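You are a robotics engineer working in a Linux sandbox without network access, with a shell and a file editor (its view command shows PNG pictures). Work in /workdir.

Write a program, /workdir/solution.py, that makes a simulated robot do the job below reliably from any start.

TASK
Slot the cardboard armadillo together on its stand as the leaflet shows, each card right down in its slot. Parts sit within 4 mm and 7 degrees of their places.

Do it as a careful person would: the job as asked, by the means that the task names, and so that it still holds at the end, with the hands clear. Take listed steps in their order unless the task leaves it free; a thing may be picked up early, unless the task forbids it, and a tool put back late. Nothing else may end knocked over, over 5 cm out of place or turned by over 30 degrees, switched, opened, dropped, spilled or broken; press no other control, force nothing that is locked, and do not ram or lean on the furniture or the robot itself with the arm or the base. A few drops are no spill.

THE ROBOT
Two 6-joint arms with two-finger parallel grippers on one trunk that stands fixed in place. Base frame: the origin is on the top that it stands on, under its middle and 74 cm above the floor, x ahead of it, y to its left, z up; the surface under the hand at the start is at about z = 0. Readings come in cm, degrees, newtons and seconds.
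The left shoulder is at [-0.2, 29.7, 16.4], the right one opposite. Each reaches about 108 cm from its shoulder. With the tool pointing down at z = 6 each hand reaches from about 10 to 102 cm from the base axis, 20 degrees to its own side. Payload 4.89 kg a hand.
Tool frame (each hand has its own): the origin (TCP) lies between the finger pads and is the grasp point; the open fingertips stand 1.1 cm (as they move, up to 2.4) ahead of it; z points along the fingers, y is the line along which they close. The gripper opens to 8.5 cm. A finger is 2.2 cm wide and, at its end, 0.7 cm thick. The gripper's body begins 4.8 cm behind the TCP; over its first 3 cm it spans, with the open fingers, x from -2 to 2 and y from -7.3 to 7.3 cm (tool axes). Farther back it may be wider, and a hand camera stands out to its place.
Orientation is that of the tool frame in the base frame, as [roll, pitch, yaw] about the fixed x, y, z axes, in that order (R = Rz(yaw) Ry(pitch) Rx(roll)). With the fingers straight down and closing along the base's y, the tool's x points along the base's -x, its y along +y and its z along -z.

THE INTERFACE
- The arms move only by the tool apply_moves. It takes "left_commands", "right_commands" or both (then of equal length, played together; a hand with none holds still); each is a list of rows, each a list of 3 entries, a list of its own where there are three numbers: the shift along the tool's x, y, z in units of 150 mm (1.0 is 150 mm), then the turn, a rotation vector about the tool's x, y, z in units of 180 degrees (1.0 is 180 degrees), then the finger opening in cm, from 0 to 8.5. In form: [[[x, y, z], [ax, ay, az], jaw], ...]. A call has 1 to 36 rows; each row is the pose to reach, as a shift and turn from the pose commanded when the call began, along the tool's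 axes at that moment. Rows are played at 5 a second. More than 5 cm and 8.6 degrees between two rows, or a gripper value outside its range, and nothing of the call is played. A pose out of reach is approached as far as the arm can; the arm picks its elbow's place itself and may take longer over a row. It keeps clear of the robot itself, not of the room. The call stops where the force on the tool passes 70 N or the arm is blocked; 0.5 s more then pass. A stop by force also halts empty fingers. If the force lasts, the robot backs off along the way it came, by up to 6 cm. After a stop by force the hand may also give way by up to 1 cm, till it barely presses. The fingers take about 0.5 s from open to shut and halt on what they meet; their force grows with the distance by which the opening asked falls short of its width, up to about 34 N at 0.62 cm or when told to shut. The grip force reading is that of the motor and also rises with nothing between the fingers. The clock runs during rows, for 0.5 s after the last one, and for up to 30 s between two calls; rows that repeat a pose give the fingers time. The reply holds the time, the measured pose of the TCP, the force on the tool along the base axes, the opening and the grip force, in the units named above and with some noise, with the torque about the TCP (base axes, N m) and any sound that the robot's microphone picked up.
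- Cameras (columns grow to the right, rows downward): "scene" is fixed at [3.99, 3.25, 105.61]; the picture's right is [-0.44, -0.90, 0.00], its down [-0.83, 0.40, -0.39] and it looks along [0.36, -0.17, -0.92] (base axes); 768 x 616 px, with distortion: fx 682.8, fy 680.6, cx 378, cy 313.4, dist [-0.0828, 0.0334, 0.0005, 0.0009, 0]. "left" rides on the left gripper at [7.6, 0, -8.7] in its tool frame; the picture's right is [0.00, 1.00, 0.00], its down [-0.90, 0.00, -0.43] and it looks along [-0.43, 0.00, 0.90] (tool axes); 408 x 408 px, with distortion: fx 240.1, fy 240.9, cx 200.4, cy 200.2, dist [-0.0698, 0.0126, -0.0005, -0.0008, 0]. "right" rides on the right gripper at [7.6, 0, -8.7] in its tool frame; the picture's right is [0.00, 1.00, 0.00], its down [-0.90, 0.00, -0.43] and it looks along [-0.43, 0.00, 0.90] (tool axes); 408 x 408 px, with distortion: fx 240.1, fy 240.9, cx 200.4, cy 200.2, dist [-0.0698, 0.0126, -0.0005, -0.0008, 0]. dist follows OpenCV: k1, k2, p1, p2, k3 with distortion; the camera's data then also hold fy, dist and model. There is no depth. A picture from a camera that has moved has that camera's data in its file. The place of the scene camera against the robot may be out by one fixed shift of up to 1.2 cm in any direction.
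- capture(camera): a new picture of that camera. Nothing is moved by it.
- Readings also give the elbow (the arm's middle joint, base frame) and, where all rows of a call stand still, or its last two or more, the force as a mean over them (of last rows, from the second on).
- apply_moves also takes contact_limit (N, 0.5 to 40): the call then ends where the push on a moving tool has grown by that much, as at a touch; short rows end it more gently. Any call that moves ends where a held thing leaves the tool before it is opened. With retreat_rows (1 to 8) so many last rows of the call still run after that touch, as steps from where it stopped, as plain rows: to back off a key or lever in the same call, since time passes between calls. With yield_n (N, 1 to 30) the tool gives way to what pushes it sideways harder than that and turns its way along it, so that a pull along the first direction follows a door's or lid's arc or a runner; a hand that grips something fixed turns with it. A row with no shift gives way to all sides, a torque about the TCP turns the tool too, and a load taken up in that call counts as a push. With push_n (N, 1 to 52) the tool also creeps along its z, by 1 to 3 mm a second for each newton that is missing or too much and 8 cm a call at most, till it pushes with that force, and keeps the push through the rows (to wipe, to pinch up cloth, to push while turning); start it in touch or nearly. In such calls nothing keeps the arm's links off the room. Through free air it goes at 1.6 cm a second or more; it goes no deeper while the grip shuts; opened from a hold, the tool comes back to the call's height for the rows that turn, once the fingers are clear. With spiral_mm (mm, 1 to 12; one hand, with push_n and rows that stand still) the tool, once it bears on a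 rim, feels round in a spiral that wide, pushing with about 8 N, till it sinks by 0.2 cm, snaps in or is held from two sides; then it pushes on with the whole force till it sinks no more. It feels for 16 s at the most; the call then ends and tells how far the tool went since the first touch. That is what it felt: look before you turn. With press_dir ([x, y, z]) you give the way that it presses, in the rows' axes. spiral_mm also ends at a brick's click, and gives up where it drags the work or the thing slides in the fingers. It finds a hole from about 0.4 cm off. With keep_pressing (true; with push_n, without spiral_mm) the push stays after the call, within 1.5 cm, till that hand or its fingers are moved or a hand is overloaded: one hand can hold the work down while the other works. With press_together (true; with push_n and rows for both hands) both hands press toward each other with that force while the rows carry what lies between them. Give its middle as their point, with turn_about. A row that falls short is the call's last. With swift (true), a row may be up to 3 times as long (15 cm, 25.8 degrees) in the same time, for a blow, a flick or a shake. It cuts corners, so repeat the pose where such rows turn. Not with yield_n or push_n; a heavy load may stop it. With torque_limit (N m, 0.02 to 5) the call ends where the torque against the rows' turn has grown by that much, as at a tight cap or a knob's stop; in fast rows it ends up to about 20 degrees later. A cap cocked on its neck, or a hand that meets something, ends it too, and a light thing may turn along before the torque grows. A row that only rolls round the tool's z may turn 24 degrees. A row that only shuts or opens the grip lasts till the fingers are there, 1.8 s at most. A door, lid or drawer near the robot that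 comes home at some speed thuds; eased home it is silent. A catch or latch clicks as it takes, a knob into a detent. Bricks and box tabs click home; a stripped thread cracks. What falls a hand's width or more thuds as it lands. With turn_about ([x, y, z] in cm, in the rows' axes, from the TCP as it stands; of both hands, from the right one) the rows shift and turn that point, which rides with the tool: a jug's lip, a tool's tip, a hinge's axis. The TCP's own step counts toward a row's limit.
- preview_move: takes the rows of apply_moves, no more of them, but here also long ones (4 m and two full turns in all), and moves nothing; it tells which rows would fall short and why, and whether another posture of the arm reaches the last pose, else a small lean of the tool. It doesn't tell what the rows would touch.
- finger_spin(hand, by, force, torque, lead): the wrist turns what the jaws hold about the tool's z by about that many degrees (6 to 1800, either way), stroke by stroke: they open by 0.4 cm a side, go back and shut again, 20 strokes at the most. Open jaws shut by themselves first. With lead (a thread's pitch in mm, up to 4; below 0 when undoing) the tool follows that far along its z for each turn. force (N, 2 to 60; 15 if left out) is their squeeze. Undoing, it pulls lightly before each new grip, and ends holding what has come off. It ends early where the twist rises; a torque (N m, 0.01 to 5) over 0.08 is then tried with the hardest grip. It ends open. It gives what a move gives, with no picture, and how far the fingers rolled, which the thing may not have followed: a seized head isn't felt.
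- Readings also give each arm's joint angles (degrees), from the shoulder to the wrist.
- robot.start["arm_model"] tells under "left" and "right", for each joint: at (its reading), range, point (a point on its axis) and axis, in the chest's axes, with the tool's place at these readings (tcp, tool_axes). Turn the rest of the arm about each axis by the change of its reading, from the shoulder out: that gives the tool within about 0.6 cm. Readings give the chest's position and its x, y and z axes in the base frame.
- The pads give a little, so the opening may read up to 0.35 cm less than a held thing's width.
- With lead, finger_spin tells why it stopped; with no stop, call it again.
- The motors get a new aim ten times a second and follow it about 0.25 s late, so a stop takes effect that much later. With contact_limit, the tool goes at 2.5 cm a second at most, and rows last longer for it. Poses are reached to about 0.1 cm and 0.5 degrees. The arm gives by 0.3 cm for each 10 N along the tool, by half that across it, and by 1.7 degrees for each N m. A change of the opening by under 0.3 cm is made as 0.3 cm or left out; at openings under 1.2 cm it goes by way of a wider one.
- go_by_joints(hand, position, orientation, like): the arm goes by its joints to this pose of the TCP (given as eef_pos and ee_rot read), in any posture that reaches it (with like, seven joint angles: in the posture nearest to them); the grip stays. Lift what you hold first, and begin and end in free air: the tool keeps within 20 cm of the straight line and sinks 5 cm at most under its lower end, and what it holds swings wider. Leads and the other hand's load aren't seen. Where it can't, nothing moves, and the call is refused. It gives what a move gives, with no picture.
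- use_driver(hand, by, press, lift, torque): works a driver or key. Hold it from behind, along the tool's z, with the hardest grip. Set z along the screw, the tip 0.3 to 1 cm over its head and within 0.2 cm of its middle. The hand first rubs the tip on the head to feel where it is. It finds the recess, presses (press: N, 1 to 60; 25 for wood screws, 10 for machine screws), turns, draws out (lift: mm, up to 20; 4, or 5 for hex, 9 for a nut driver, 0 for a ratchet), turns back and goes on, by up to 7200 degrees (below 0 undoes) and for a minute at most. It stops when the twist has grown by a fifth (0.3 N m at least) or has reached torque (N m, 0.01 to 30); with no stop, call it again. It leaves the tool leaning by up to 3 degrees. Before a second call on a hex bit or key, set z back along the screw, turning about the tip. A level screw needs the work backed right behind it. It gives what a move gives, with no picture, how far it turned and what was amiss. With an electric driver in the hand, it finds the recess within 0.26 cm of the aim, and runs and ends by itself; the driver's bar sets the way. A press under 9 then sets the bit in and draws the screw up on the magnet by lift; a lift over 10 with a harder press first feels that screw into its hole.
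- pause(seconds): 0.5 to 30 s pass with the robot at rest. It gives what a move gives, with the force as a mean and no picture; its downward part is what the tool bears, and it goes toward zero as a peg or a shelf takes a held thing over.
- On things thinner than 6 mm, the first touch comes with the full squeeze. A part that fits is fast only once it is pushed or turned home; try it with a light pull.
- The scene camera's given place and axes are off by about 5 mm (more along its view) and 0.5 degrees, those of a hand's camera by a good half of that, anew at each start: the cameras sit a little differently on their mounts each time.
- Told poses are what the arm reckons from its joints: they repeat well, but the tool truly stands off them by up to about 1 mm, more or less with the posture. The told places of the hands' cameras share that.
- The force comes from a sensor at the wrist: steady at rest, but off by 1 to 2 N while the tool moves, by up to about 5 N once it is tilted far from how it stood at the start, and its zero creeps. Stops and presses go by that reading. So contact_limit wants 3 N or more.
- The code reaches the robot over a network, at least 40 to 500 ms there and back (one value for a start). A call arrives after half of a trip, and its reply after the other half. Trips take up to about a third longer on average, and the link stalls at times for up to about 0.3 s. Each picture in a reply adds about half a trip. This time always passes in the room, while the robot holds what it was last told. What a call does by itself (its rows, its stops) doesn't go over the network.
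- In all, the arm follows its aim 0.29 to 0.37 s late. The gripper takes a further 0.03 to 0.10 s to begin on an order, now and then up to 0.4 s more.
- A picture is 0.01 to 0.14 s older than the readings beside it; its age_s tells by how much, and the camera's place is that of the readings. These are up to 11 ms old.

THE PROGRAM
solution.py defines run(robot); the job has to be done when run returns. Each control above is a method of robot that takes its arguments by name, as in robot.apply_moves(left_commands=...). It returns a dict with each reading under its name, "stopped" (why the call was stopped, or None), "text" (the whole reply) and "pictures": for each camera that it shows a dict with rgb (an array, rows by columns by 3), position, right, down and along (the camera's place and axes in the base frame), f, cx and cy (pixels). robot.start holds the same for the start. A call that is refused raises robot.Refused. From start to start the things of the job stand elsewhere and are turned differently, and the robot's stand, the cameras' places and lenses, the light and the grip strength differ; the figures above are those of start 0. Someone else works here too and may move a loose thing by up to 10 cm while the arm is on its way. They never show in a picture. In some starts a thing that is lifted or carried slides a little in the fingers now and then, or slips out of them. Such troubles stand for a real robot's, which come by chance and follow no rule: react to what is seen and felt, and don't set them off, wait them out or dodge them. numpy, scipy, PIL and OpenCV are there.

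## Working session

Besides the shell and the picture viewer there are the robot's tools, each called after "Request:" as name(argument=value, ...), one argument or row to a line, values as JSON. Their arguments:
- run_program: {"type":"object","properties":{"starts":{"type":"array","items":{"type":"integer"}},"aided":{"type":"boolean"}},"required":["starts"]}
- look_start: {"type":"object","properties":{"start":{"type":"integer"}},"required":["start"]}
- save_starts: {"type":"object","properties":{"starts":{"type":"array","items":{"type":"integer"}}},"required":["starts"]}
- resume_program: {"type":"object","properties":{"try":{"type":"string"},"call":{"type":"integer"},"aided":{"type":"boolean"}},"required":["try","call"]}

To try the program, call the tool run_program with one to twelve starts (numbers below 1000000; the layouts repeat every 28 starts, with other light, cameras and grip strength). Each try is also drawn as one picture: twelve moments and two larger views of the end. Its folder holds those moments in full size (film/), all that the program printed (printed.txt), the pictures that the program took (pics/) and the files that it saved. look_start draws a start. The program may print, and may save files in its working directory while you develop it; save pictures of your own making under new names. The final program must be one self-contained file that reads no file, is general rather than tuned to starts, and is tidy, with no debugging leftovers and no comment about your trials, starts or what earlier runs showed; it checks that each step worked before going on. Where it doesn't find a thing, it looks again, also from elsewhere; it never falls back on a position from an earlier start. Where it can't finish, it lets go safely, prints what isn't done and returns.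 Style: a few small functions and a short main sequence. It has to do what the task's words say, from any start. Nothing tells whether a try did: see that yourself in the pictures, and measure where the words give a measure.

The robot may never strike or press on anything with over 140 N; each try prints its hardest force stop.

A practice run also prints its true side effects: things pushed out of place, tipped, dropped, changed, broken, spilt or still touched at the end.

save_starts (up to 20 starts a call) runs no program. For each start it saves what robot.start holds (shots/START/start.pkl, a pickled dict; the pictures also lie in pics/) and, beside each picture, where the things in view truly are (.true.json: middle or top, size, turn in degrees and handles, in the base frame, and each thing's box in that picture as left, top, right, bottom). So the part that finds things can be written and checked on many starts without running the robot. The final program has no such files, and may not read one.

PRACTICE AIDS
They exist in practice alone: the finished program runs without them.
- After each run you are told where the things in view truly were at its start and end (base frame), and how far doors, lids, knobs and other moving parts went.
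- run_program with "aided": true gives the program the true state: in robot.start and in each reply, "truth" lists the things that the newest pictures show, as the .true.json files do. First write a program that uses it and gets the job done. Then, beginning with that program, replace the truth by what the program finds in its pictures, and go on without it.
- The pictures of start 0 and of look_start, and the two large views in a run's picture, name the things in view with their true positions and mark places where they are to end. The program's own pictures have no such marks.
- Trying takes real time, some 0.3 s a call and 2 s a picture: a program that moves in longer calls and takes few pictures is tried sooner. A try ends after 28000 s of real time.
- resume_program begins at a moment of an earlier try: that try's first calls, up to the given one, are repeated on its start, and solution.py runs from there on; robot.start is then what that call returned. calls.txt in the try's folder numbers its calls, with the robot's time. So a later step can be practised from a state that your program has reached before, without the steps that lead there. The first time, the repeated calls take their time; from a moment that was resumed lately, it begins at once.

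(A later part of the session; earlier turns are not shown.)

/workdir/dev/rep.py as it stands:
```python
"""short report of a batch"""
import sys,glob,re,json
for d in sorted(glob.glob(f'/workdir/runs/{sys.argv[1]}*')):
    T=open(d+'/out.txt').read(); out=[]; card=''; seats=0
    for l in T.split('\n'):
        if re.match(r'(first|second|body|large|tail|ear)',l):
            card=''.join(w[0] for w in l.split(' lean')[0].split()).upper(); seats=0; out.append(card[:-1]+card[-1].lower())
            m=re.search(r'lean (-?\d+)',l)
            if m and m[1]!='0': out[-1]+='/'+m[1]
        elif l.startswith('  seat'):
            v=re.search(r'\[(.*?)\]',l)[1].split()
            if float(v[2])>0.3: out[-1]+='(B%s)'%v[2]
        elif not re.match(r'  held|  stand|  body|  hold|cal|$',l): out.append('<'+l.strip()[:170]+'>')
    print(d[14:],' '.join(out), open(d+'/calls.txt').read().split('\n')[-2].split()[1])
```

Request:
run_program(
  starts=[0,3,4,5,7,10,13,16,19,21],
  aided=true,
)

```text
start 0: the program ran to its end; ended at 162 s after 78 calls; force stops 0; side effects: ar legs1 is still touched; picture: runs/017_start0/film.png
truly, at the start (base frame, cm): slotted stand middle [36.2, -6.2, 1.2], turned 159.0 degrees; leg card middle [38.7, 23.3, 4.0], turned -93.0 degrees; leg card middle [38.4, 17.8, 4.0], turned -93.0 degrees; small gold band middle [42.0, -23.8, 3.7], turned -98.0 degrees; small silver band middle [27.5, -26.5, 4.4], turned -98.0 degrees; large gold band middle [40.6, -33.3, 4.8], turned -98.0 degrees; large silver band middle [26.8, -31.3, 5.0], turned -98.0 degrees; large gold band middle [26.1, -36.0, 4.8], turned -98.0 degrees; small silver band middle [28.2, -21.8, 4.4], turned -98.0 degrees; small gold band middle [41.3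, -28.6, 3.7], turned -98.0 degrees; ear card middle [26.7, 23.8, 3.9], turned -93.0 degrees; black tail ring middle [26.4, 18.3, 2.9], turned -93.0 degrees; long body card middle [32.9, 29.5, 4.3], turned 177.0 degrees; armadillo leaflet middle [61.0, -2.0, 13.3], turned -90.0 degrees; band board middle [34.0, -29.9, 1.0], turned -98.0 degrees; yellow duster middle [24.2, -62.8, 1.5], its own corners [[33.6, -69.1, 0.1], [30.9, -54.0, 2.0], [14.4, -58.0, 0.1], [21.9, -73.4, 0.1]], 30% lying open
truly, at the end (base frame, cm): slotted stand middle [36.2, -6.3, 1.2], turned 158.0 degrees; leg card middle [38.7, 23.3, 4.0], turned -93.0 degrees; leg card middle [39.6, -7.8, 5.8], turned 158.0 degrees; small gold band middle [42.0, -23.8, 3.7], turned -98.0 degrees; small silver band middle [27.5, -26.5, 4.4], turned -98.0 degrees; large gold band middle [40.6, -33.3, 4.8], turned -98.0 degrees; large silver band middle [26.8, -31.3, 5.0], turned -98.0 degrees; large gold band middle [26.1, -36.0, 4.8], turned -98.0 degrees; small silver band middle [28.2, -21.8, 4.4], turned -98.0 degrees; small gold band middle [41.3, -28.6, 3.7], turned -98.0 degrees; ear card middle [26.7, 23.8, 3.9], turned -93.0 degrees; black tail ring middle [26.4, 18.3, 2.9], turned -93.0 degrees; long body card middle [32.9, 29.5, 4.3], turned 177.0 degrees; armadillo leaflet middle [61.0, -2.0, 13.3], turned -90.0 degrees; band board middle [34.0, -29.9, 1.0], turned -98.0 degrees; body board middle [32.7, 23.5, 1.0], turned -93.0 degrees

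start 3: the program ran to its end; ended at 157 s after 83 calls; force stops 0; side effects: ar legs1 is still touched; picture: runs/017_start3/film.png
truly, at the start (base frame, cm): slotted stand middle [35.7, -17.6, 1.2], turned -160.0 degrees; leg card middle [44.0, 11.6, 4.0], turned -89.0 degrees; leg card middle [44.0, 6.1, 4.0], turned -89.0 degrees; small gold band middle [47.2, -32.1, 3.7], turned -91.0 degrees; small silver band middle [33.1, -36.6, 4.4], turned -91.0 degrees; large gold band middle [47.0, -41.7, 4.8], turned -91.0 degrees; large silver band middle [33.0, -41.4, 5.0], turned -91.0 degrees; large gold band middle [32.9, -46.2, 4.8], turned -91.0 degrees; small silver band middle [33.2, -31.8, 4.4], turned -91.0 degrees; small gold band middle [47.1, -36.9, 3.7], turned -91.0 degrees; ear card middle [32.0, 11.5, 3.9], turned -89.0 degrees; black tail ring middle [32.0, 6.0, 2.9], turned -89.0 degrees; long body card middle [37.8, 17.6, 4.3], turned -179.0 degrees; armadillo leaflet middle [66.0, -12.0, 13.3], turned -90.0 degrees; yellow duster middle [29.2, -72.8, 1.5], its own corners [[38.6, -79.1, 0.1], [35.9, -64.0, 2.0], [19.4, -68.0, 0.1], [26.9, -83.4, 0.1]], 30% lying open; body board middle [38.0, 11.6, 1.0], turned -89.0 degrees
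truly, at the end (base frame, cm): slotted stand middle [35.7, -17.6, 1.2], turned -160.0 degrees; leg card middle [44.0, 11.7, 4.0], turned -89.0 degrees; leg card middle [39.4, -16.6, 5.8], turned -161.0 degrees; small gold band middle [47.2, -32.1, 3.7], turned -91.0 degrees; small silver band middle [33.1, -36.6, 4.4], turned -91.0 degrees; large gold band middle [47.0, -41.7, 4.8], turned -91.0 degrees; large silver band middle [33.0, -41.4, 5.0], turned -91.0 degrees; large gold band middle [32.9, -46.2, 4.8], turned -91.0 degrees; small silver band middle [33.2, -31.8, 4.4], turned -91.0 degrees; small gold band middle [47.1, -36.9, 3.7], turned -91.0 degrees; ear card middle [32.0, 11.5, 3.9], turned -89.0 degrees; black tail ring middle [32.0, 6.0, 2.9], turned -89.0 degrees; long body card middle [37.8, 17.6, 4.3], turned -179.0 degrees; band board middle [40.1, -39.2, 1.0], turned -91.0 degrees; armadillo leaflet middle [66.0, -12.0, 13.3], turned -90.0 degrees; body board middle [38.0, 11.6, 1.0], turned -89.0 degrees

start 4: the program ran to its end; ended at 226 s after 119 calls; force stops 0; side effects: ar legs0 is still touched; picture: runs/017_start4/film.png
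truly, at the start (base frame, cm): slotted stand middle [29.6, -2.1, 1.2], turned 96.0 degrees; leg card middle [34.0, 20.0, 4.0], turned -90.0 degrees; leg card middle [34.0, 14.5, 4.0], turned -90.0 degrees; small gold band middle [35.0, -25.5, 3.7], turned -81.0 degrees; large gold band middle [36.5, -35.0, 4.8], turned -81.0 degrees; large silver band middle [22.7, -37.1, 5.0], turned -81.0 degrees; small silver band middle [21.2, -27.6, 4.4], turned -81.0 degrees; small gold band middle [35.7, -30.2, 3.7], turned -81.0 degrees; ear card middle [22.0, 20.0, 3.9], turned -90.0 degrees; black tail ring middle [22.0, 14.5, 2.9], turned -90.0 degrees; long body card middle [27.9, 26.0, 4.3], turned -180.0 degrees; armadillo leaflet middle [56.4, -8.3, 13.3], turned -89.0 degrees; band board middle [29.2, -33.7, 1.0], turned -81.0 degrees; body board middle [28.0, 20.0, 1.0], turned -90.0 degrees
truly, at the end (base frame, cm): slotted stand middle [29.7, -2.1, 1.2], turned 96.0 degrees; leg card middle [28.8, 1.7, 5.0], turned -84.0 degrees; leg card middle [30.1, -5.9, 4.4], turned -84.0 degrees; small gold band middle [35.0, -25.5, 3.7], turned -81.0 degrees; small silver band middle [21.9, -32.4, 4.4], turned -81.0 degrees; large gold band middle [36.5, -35.0, 4.8], turned -81.0 degrees; large silver band middle [22.7, -37.1, 5.0], turned -81.0 degrees; large gold band middle [23.4, -41.9, 4.8], turned -81.0 degrees; small silver band middle [21.2, -27.6, 4.4], turned -81.0 degrees; small gold band middle [35.7, -30.2, 3.7], turned -81.0 degrees; ear card middle [22.0, 20.0, 3.9], turned -90.0 degrees; black tail ring middle [22.0, 14.5, 2.9], turned -90.0 degrees; long body card middle [27.9, 26.0, 4.3], turned -180.0 degrees; body board middle [28.0, 20.0, 1.0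], turned -90.0 degrees; armadillo leaflet middle [56.4, -8.3, 13.3], turned -89.0 degrees; band board middle [29.2, -33.7, 1.0], turned -81.0 degrees

start 5: the program ran to its end; ended at 738 s after 353 calls; force stops 0; side effects: none; picture: runs/017_start5/film.png
truly, at the start (base frame, cm): slotted stand middle [41.9, -0.7, 1.2], turned -33.0 degrees; leg card middle [43.9, 29.7, 4.0], turned -89.0 degrees; leg card middle [44.0, 24.2, 4.0], turned -89.0 degrees; small gold band middle [47.4, -19.1, 3.7], turned -96.0 degrees; small silver band middle [33.0, -22.5, 4.4], turned -96.0 degrees; large gold band middle [46.5, -28.6, 4.8], turned -96.0 degrees; large silver band middle [32.5, -27.3, 5.0], turned -96.0 degrees; large gold band middle [32.1, -32.0, 4.8], turned -96.0 degrees; small silver band middle [33.5, -17.7, 4.4], turned -96.0 degrees; small gold band middle [46.9, -23.8, 3.7], turned -96.0 degrees; ear card middle [31.9, 29.5, 3.9], turned -89.0 degrees; black tail ring middle [32.0, 24.0, 2.9], turned -89.0 degrees; long body card middle [37.7, 35.6, 4.3], turned -179.0 degrees; armadillo leaflet middle [66.0, 3.8, 13.3], turned -89.0 degrees; body board middle [37.9, 29.6, 1.0], turned -89.0 degrees; band board middle [39.7, -25.5, 1.0], turned -96.0 degrees
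truly, at the end (base frame, cm): slotted stand middle [42.0, -0.7, 1.2], turned -33.0 degrees; small gold band middle [35.5, 3.6, 8.7], turned 147.0 degrees; small silver band middle [46.4, -3.5, 9.1], turned -33.0 degrees; large gold band middle [44.2, -2.1, 9.3], turned -34.0 degrees; large silver band middle [42.0, -0.7, 9.3], turned -33.0 degrees; large gold band middle [39.8, 0.8, 9.3], turned -33.0 degrees; small silver band middle [37.7, 2.2, 9.1], turned 146.0 degrees; small gold band middle [48.5, -5.0, 8.7], turned -33.0 degrees; ear card middle [50.8, -6.4, 9.1], turned -33.0 degrees; black tail ring middle [33.2, 5.1, 7.5], turned 147.0 degrees; long body card middle [41.9, -0.6, 8.3], turned 147.0 degrees; body board middle [37.9, 29.5, 1.0], turned -89.0 degrees; red painting t-shirt middle [36.9, 63.7, 3.2], its own corners (two of the hem, then the upper outer ends) [[36.4, 71.6, 0.1], [37.4, 64.4, 0.1], [27.1, 58.8, 0.1], [44.6, 69.2, 0.1]], the middle of its top edge [34.7, 55.4, 0.5], 21% lying open; yellow duster middle [29.2, -57.8, 1.5], its own corners [[38.6, -64.1, 0.1], [35.9, -49.0, 2.0], [19.4, -53.0, 0.1], [26.9, -68.4, 0.1]], 30% lying open; band board middle [39.7, -25.5, 1.0], turned -95.0 degrees

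start 7: the program ran to its end; ended at 133 s after 78 calls; force stops 0; side effects: ar legs1 is still touched; picture: runs/017_start7/film.png
truly, at the start (base frame, cm): slotted stand middle [35.9, 2.1, 1.2], turned -174.0 degrees; leg card middle [38.7, 23.4, 4.0], turned -92.0 degrees; leg card middle [38.5, 17.9, 4.0], turned -92.0 degrees; small gold band middle [40.5, -24.3, 3.7], turned -95.0 degrees; small silver band middle [26.1, -27.8, 4.4], turned -95.0 degrees; large gold band middle [39.7, -33.9, 4.8], turned -95.0 degrees; large silver band middle [25.7, -32.6, 5.0], turned -95.0 degrees; large gold band middle [25.3, -37.4, 4.8], turned -95.0 degrees; small silver band middle [26.6, -23.1, 4.4], turned -95.0 degrees; small gold band middle [40.1, -29.1, 3.7], turned -95.0 degrees; ear card middle [26.7, 23.8, 3.9], turned -92.0 degrees; black tail ring middle [26.6, 18.3, 2.9], turned -92.0 degrees; long body card middle [32.8, 29.6, 4.3], turned 178.0 degrees; armadillo leaflet middle [60.2, 2.3, 13.3], turned -91.0 degrees; band board middle [32.9, -30.9, 1.0], turned -95.0 degrees; body board middle [32.7, 23.6, 1.0], turned -92.0 degrees
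truly, at the end (base frame, cm): slotted stand middle [35.9, 2.0, 1.2], turned -174.0 degrees; leg card middle [38.7, 23.4, 4.0], turned -92.0 degrees; leg card middle [39.8, 2.4, 5.4], turned -174.0 degrees; small gold band middle [40.5, -24.3, 3.7], turned -95.0 degrees; small silver band middle [26.1, -27.8, 4.4], turned -95.0 degrees; large gold band middle [39.7, -33.9, 4.8], turned -95.0 degrees; large silver band middle [25.7, -32.6, 5.0], turned -95.0 degrees; large gold band middle [25.3, -37.4, 4.8], turned -95.0 degrees; small silver band middle [26.6, -23.1, 4.4], turned -95.0 degrees; small gold band middle [40.1, -29.1, 3.7], turned -95.0 degrees; ear card middle [26.7, 23.8, 3.9], turned -92.0 degrees; black tail ring middle [26.6, 18.3, 2.9], turned -92.0 degrees; long body card middle [32.8, 29.6, 4.3], turned 178.0 degrees; armadillo leaflet middle [60.2, 2.3, 13.3], turned -91.0 degrees; body board middle [32.7, 23.6, 1.0], turned -92.0 degrees; band board middle [32.9, -30.9, 1.0], turned -95.0 degrees

start 10: the program ran to its end; ended at 806 s after 384 calls; force stops 0; side effects: none; picture: runs/017_start10/film.png
truly, at the start (base frame, cm): slotted stand middle [38.3, -17.9, 1.2], turned 37.0 degrees; leg card middle [44.0, 15.0, 4.0], turned -90.0 degrees; leg card middle [44.0, 9.5, 4.0], turned -90.0 degrees; small gold band middle [45.8, -33.2, 3.7], turned -88.0 degrees; small silver band middle [31.9, -38.4, 4.4], turned -88.0 degrees; large gold band middle [46.0, -42.8, 4.8], turned -88.0 degrees; large silver band middle [32.1, -43.2, 5.0], turned -88.0 degrees; large gold band middle [32.2, -48.0, 4.8], turned -88.0 degrees; small silver band middle [31.8, -33.6, 4.4], turned -88.0 degrees; small gold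 band middle [45.9, -38.0, 3.7], turned -88.0 degrees; ear card middle [32.0, 15.0, 3.9], turned -90.0 degrees; black tail ring middle [32.0, 9.5, 2.9], turned -90.0 degrees; long body card middle [37.9, 21.0, 4.3], turned -180.0 degrees; armadillo leaflet middle [66.7, -7.1, 13.3], turned -90.0 degrees; body board middle [38.0, 15.0, 1.0], turned -90.0 degrees; band board middle [39.0, -40.6, 1.0], turned -88.0 degrees
truly, at the end (base frame, cm): slotted stand middle [38.2, -17.9, 1.2], turned 37.0 degrees; leg card middle [35.1, -20.2, 4.4], turned -143.0 degrees; small gold band middle [44.5, -13.2, 8.7], turned -142.0 degrees; small silver band middle [34.0, -20.9, 9.2], turned -143.0 degrees; large gold band middle [40.3, -16.3, 9.3], turned -143.0 degrees; large silver band middle [38.2, -17.8, 9.3], turned -143.0 degrees; large gold band middle [36.1, -19.4, 9.3], turned -144.0 degrees; small silver band middle [42.4, -14.7, 9.1], turned -142.0 degrees; small gold band middle [31.9, -22.5, 8.7], turned -143.0 degrees; ear card middle [46.6, -11.6, 9.1], turned -144.0 degrees; black tail ring middle [29.8, -24.1, 7.5], turned -143.0 degrees; long body card middle [38.1, -17.9, 8.3], turned -143.0 degrees; band board middle [39.0, -40.5, 1.0], turned -89.0 degrees; body board middle [38.0, 15.1, 1.0], turned -90.0 degrees

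start 13: the program ran to its end; ended at 815 s after 402 calls; force stops 0; side effects: none; picture: runs/017_start13/film.png
truly, at the start (base frame, cm): slotted stand middle [29.5, 1.4, 1.2], turned 160.0 degrees; leg card middle [39.0, 25.0, 4.0], turned -90.0 degrees; leg card middle [39.0, 19.5, 4.0], turned -90.0 degrees; small gold band middle [42.1, -22.8, 3.7], turned -91.0 degrees; small silver band middle [28.0, -27.3, 4.4], turned -91.0 degrees; large gold band middle [41.9, -32.4, 4.8], turned -91.0 degrees; large silver band middle [27.9, -32.1, 5.0], turned -91.0 degrees; large gold band middle [27.8, -36.9, 4.8], turned -91.0 degrees; small silver band middle [28.1, -22.5, 4.4], turned -91.0 degrees; small gold band middle [42.0, -27.6, 3.7], turned -91.0 degrees; ear card middle [27.0, 25.0, 3.9], turned -90.0 degrees; black tail ring middle [27.0, 19.5, 2.9], turned -90.0 degrees; long body card middle [32.9, 31.0, 4.3], turned -180.0 degrees; armadillo leaflet middle [61.0, -2.0, 13.3], turned -90.0 degrees; band board middle [35.0, -29.9, 1.0], turned -91.0 degrees; yellow duster middle [24.2, -62.8, 1.5], its own corners [[33.6, -69.1, 0.1], [30.9, -54.0, 2.0], [14.4, -58.0, 0.1], [21.9, -73.4, 0.1]], 30% lying open
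truly, at the end (base frame, cm): slotted stand middle [29.4, 1.3, 1.2], turned 160.0 degrees; leg card middle [25.7, 2.6, 4.4], turned 160.0 degrees; leg card middle [33.0, 0.0, 4.4], turned 160.0 degrees; small gold band middle [22.0, 3.8, 8.7], turned 160.0 degrees; small silver band middle [34.2, -0.5, 9.1], turned -20.0 degrees; large gold band middle [31.8, 0.4, 9.3], turned -20.0 degrees; large silver band middle [29.4, 1.2, 9.3], turned -19.0 degrees; large gold band middle [26.9, 2.1, 9.3], turned -20.0 degrees; small silver band middle [24.4, 3.0, 9.1], turned 160.0 degrees; small gold band middle [36.7, -1.4, 8.7], turned -19.0 degrees; ear card middle [43.6, -2.2, 0.3], turned -2.0 degrees; black tail ring middle [19.5, 4.8, 7.5], turned 160.0 degrees; long body card middle [29.3, 1.3, 8.3], turned 160.0 degrees; band board middle [35.0, -29.9, 1.0], turned -91.0 degrees; body board middle [33.0, 25.0, 1.0], turned -90.0 degrees; yellow duster middle [24.2, -62.8, 1.5], its own corners [[33.6, -69.1, 0.1], [30.9, -54.0, 2.0], [14.4, -58.0, 0.1], [21.9, -73.4, 0.1]], 30% lying open

start 16: the program ran to its end; ended at 460 s after 259 calls; force stops 0; side effects: ar band5 is still touched; ar body is still touched; picture: runs/017_start16/film.png
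truly, at the start (base frame, cm): slotted stand middle [29.5, 0.8, 1.2], turned -163.0 degrees; leg card middle [34.0, 20.0, 4.0], turned -90.0 degrees; leg card middle [34.0, 14.5, 4.0], turned -90.0 degrees; small gold band middle [34.7, -27.9, 3.7], turned -88.0 degrees; small silver band middle [20.9, -33.2, 4.4], turned -88.0 degrees; large gold band middle [35.0, -37.5, 4.8], turned -88.0 degrees; large silver band middle [21.0, -38.0, 5.0], turned -88.0 degrees; large gold band middle [21.2, -42.8, 4.8], turned -88.0 degrees; small silver band middle [20.7, -28.4, 4.4], turned -88.0 degrees; small gold band middle [34.9, -32.7, 3.7], turned -88.0 degrees; ear card middle [22.0, 20.0, 3.9], turned -90.0 degrees; black tail ring middle [22.0, 14.5, 2.9], turned -90.0 degrees; long body card middle [27.9, 26.0, 4.3], turned 180.0 degrees; armadillo leaflet middle [55.1, -7.8, 13.3], turned -91.0 degrees; band board middle [27.9, -35.3, 1.0], turned -88.0 degrees
truly, at the end (base frame, cm): slotted stand middle [29.5, 0.7, 1.2], turned -163.0 degrees; leg card middle [25.7, -0.5, 4.4], turned -163.0 degrees; leg card middle [33.2, 1.7, 4.4], turned -163.0 degrees; small silver band middle [20.9, -33.1, 4.4], turned -88.0 degrees; large gold band middle [31.9, 1.3, 9.4], turned 17.0 degrees; large silver band middle [29.4, 0.6, 9.4], turned 17.0 degrees; large gold band middle [26.9, -0.2, 9.3], turned 16.0 degrees; small silver band middle [34.5, 1.3, 13.1], turned -164.0 degrees; ear card middle [22.0, 20.0, 3.9], turned -90.0 degrees; black tail ring middle [22.0, 14.5, 2.9], turned -90.0 degrees; long body card middle [29.3, 0.6, 8.3], turned -164.0 degrees; armadillo leaflet middle [55.1, -7.8, 13.3], turned -91.0 degrees; body board middle [28.0, 20.0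, 1.0], turned -90.0 degrees; band board middle [27.9, -35.3, 1.0], turned -88.0 degrees

start 19: the program ran to its end; ended at 878 s after 413 calls; force stops 0; side effects: none; picture: runs/017_start19/film.png
truly, at the start (base frame, cm): slotted stand middle [29.5, -4.2, 1.2], turned 161.0 degrees; leg card middle [39.0, 25.0, 4.0], turned -90.0 degrees; leg card middle [39.0, 19.5, 4.0], turned -90.0 degrees; small gold band middle [40.2, -22.3, 3.7], turned -93.0 degrees; small silver band middle [25.9, -26.3, 4.4], turned -93.0 degrees; large gold band middle [39.6, -31.9, 4.8], turned -93.0 degrees; large silver band middle [25.6, -31.1, 5.0], turned -93.0 degrees; large gold band middle [25.3, -35.9, 4.8], turned -93.0 degrees; small silver band middle [26.2, -21.5, 4.4], turned -93.0 degrees; small gold band middle [39.9, -27.1, 3.7], turned -93.0 degrees; ear card middle [27.0, 25.0, 3.9], turned -90.0 degrees; black tail ring middle [27.0, 19.5, 2.9], turned -90.0 degrees; long body card middle [32.9, 31.0, 4.3], turned -180.0 degrees; armadillo leaflet middle [61.0, -2.0, 13.3], turned -90.0 degrees; body board middle [33.0, 25.0, 1.0], turned -90.0 degrees; band board middle [32.7, -29.1, 1.0], turned -93.0 degrees
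truly, at the end (base frame, cm): slotted stand middle [29.4, -4.3, 1.2], turned 161.0 degrees; small gold band middle [22.0, -1.8, 8.7], turned 161.0 degrees; small silver band middle [34.3, -6.1, 9.2], turned -19.0 degrees; large gold band middle [31.9, -5.2, 9.3], turned -19.0 degrees; large silver band middle [26.5, -31.0, 5.0], turned -94.0 degrees; large gold band middle [26.9, -3.5, 9.3], turned -19.0 degrees; small silver band middle [24.4, -2.7, 9.1], turned 160.0 degrees; small gold band middle [36.8, -6.9, 8.7], turned -19.0 degrees; ear card middle [39.3, -7.8, 9.1], turned -19.0 degrees; black tail ring middle [19.4, -1.0, 7.5], turned 161.0 degrees; long body card middle [29.3, -4.3, 8.3], turned 161.0 degrees; red painting t-shirt middle [31.9, 58.7, 3.2], its own corners (two of the hem, then the upper outer ends) [[31.4, 66.6, 0.1], [32.4, 59.4, 0.1], [22.1, 53.8, 0.1], [39.6, 64.2, 0.1]], the middle of its top edge [29.7, 50.4, 0.5], 21% lying open; band board middle [32.7, -29.0, 1.0], turned -93.0 degrees; body board middle [33.0, 25.0, 1.0], turned -90.0 degrees; yellow duster middle [24.2, -62.8, 1.5], its own corners [[33.6, -69.1, 0.1], [30.9, -54.0, 2.0], [14.4, -58.0, 0.1], [21.9, -73.4, 0.1]], 30% lying open

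start 21: the program ran to its end; ended at 211 s after 124 calls; force stops 0; side effects: ar legs0 is still touched; picture: runs/017_start21/film.png
truly, at the start (base frame, cm): slotted stand middle [26.2, -8.8, 1.2], turned -81.0 degrees; leg card middle [32.9, 17.9, 4.0], turned -99.0 degrees; leg card middle [32.0, 12.4, 4.0], turned -99.0 degrees; small gold band middle [36.9, -26.4, 3.7], turned -92.0 degrees; small silver band middle [22.7, -30.6, 4.4], turned -92.0 degrees; large gold band middle [36.5, -36.0, 4.8], turned -92.0 degrees; large silver band middle [22.5, -35.4, 5.0], turned -92.0 degrees; large gold band middle [22.3, -40.2, 4.8], turned -92.0 degrees; small silver band middle [22.9, -25.8, 4.4], turned -92.0 degrees; small gold band middle [36.7, -31.2, 3.7], turned -92.0 degrees; ear card middle [21.1, 19.8, 3.9], turned -99.0 degrees; black tail ring middle [20.2, 14.4, 2.9], turned -99.0 degrees; long body card middle [27.9, 24.8, 4.3], turned 171.0 degrees; armadillo leaflet middle [56.0, -7.0, 13.3], turned -90.0 degrees; band board middle [29.6, -33.3, 1.0], turned -92.0 degrees; body board middle [27.0, 18.8, 1.0], turned -99.0 degrees
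truly, at the end (base frame, cm): slotted stand middle [26.4, -8.7, 1.2], turned -80.0 degrees; leg card middle [25.9, -4.9, 5.7], turned -80.0 degrees; leg card middle [27.1, -12.5, 4.4], turned -81.0 degrees; small gold band middle [36.9, -26.4, 3.7], turned -92.0 degrees; small silver band middle [22.7, -30.6, 4.4], turned -92.0 degrees; large gold band middle [36.5, -36.0, 4.8], turned -92.0 degrees; large silver band middle [22.5, -35.4, 5.0], turned -92.0 degrees; large gold band middle [22.3, -40.2, 4.8], turned -92.0 degrees; small silver band middle [22.9, -25.8, 4.4], turned -92.0 degrees; small gold band middle [36.7, -31.2, 3.7], turned -92.0 degrees; ear card middle [21.1, 19.9, 3.9], turned -99.0 degrees; black tail ring middle [20.2, 14.4, 2.9], turned -99.0 degrees; long body card middle [27.9, 24.9, 4.3], turned 171.0 degrees; body board middle [27.0, 18.9, 1.0], turned -99.0 degrees; armadillo leaflet middle [56.0, -7.0, 13.3], turned -90.0 degrees; band board middle [29.6, -33.3, 1.0], turned -92.0 degrees
```

```bash
cd /workdir; python3 dev/rep.py 017; python3 dev/slides.py 017
```

```text
017_start0 FLCl(B1.36)(B1.41)(B1.5)(B1.53)(B1.19)(B1.42)(B1.51) <not done: first leg card> 161.5
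017_start10 FLCl SLCl(B1.46) BCl LSBr(B1.15) FLGBr SLGBr FSSBl <NOTE ['pick', 'fit'] left hand out of reach, approached as far as the arm can: row 4 (row 4: the arm would meet the other arm; short by 1.1 cm and 0.0 degrees)> <SHORT left [ 33.5 -33.3  27. ] time: 387.9> <left_eef_pos: [33.47, -33.27, 25.86]> <left_ee_rot: [180.0, 0.0, -178.4]> <left_contact_force: [-0.1, 0.2, 0.2]> <left_torque: [-0.03, -0.03, -0.02]> <left_gripper_width: 0.52> <left_grasp_force: 39> SSSBr FSGBl <NOTE ['pick', 'fit'] left hand out of reach, approached as far as the arm can: row 5 (row 5: joint 3 at its end (1 is at the shoulder); short by 0.6 cm and 0.0 degrees)> <SHORT left [ 47.3 -33.   27. ] time: 516.0> <left_eef_pos: [47.26, -32.81, 26.34]> <left_ee_rot: [-179.6, 0.0, -178.9]> <left_contact_force: [0.3, -0.2, 0.6]> <left_torque: [0.02, 0.01, 0.0]> <left_gripper_width: 0.52> <left_grasp_force: 39.3>(B1.41)(B1.52)(B1.69) SSGBr TRr(B0.8)(B0.71)(B0.74)(B0.71) ECl 805.8
017_start13 FLCl(B1.27)(B1.19) SLCl(B1.09) BCl LSBr FLGBr SLGBr FSSBl SSSBr(B3.67)(B1.41)(B1.53) FSGBl SSGBr TRl(B0.91)(B0.81)(B0.82) ECr/-15(B0.46)(B0.57)(B0.31)(B0.38)(B0.39)(B0.55) 815.2
017_start16 FLCl(B1.23)(B1.22)(B1.5)(B1.34) SLCl(B1.21)(B1.2)(B1.18)(B1.18) BCl LSBr/-15 FLGBr <NOTE ['pick', 'fit'] right hand out of reach, approached as far as the arm can: row 6 (row 6: the arm would meet the robot's body; short by 3.3 cm and 0.0 degrees)> <SHORT right [ 23.1 -42.7  25.3] time: 333.6> <left_eef_pos: [42.2, 43.97, 34.1]> <left_ee_rot: [179.9, -0.1, -180.0]> <left_contact_force: [-0.1, 0.3, 0.0]> <left_torque: [-0.09, -0.04, -0.02]> <left_gripper_width: 8.5> <left_grasp_force: 0.1> <l> SLGBr/-15 FSSBl/-35(B3.34)(B3.32)(B3.31)(B3.28)(B3.39)(B3.36)(B3.43) <not done: first small silver band> 460.1
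017_start19 FLCl(B1.33)(B1.15) SLCl BCl LSBr <STOP stopped in row 5 (right hand): the held thing left the tool; the commanded pose is now the measured one> <NOTE ['pick', 'fit'] stopped in row 5 (right hand): the held thing left the tool; the commanded pose is now the measured one> FLGBr SLGBr/-15 FSSBl(B1.32)(B1.34)(B1.26) SSSBr(B1.41) FSGBl(B1.51)(B1.62)(B1.72) SSGBr(B1.36) TRl(B1.02)(B1.15) ECr/-15(B1.37)(B1.34)(B1.29)(B1.3)(B1.28) 877.9
017_start21 FLCl(B1.33)(B1.33)(B1.32)(B1.46) SLCl(B1.32)(B1.43)(B1.35)(B1.43)(B1.19)(B1.41)(B1.33) <not done: second leg card> 211.1
017_start3 FLCl(B1.47)(B1.48)(B1.45)(B1.47)(B1.28)(B1.47)(B1.46) <not done: first leg card> 156.4
017_start4 FLCl(B1.28)(B1.3)(B1.29)(B1.45) SLCl(B1.28)(B1.29)(B1.33)(B1.54)(B1.52)(B1.54)(B1.55) <not done: second leg card> 225.9
017_start5 FLCl SLCl BCl LSBr FLGBr SLGBr FSSBl SSSBr(B1.47) FSGBl SSGBr TRl(B0.91)(B0.99)(B0.89) ECr 738.2
017_start7 FLCl(B1.25)(B1.19)(B1.21)(B1.4)(B1.1)(B1.44)(B1.08) <not done: first leg card> 132.6
017_start0
017_start10
017_start13
017_start16
   217 small silver band SLID [-2.59  0.01 -0.63] t=392 ['move', 'pick', 'fit']
017_start19
   118 large silver band LOST ['move', 'pick', 'fit']
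   185 small silver band SLID [-0.06  0.03  0.26] t=395 ['move', 'inspect', 'fit']
   254 small gold band SLID [-0.39  0.03  1.53] t=546 ['move', 'pick', 'fit']
017_start21
017_start3
017_start4
   105 leg card SLID [0.82 0.05 0.94] t=204 ['move', 'settle', 'insert']
017_start5
017_start7
```

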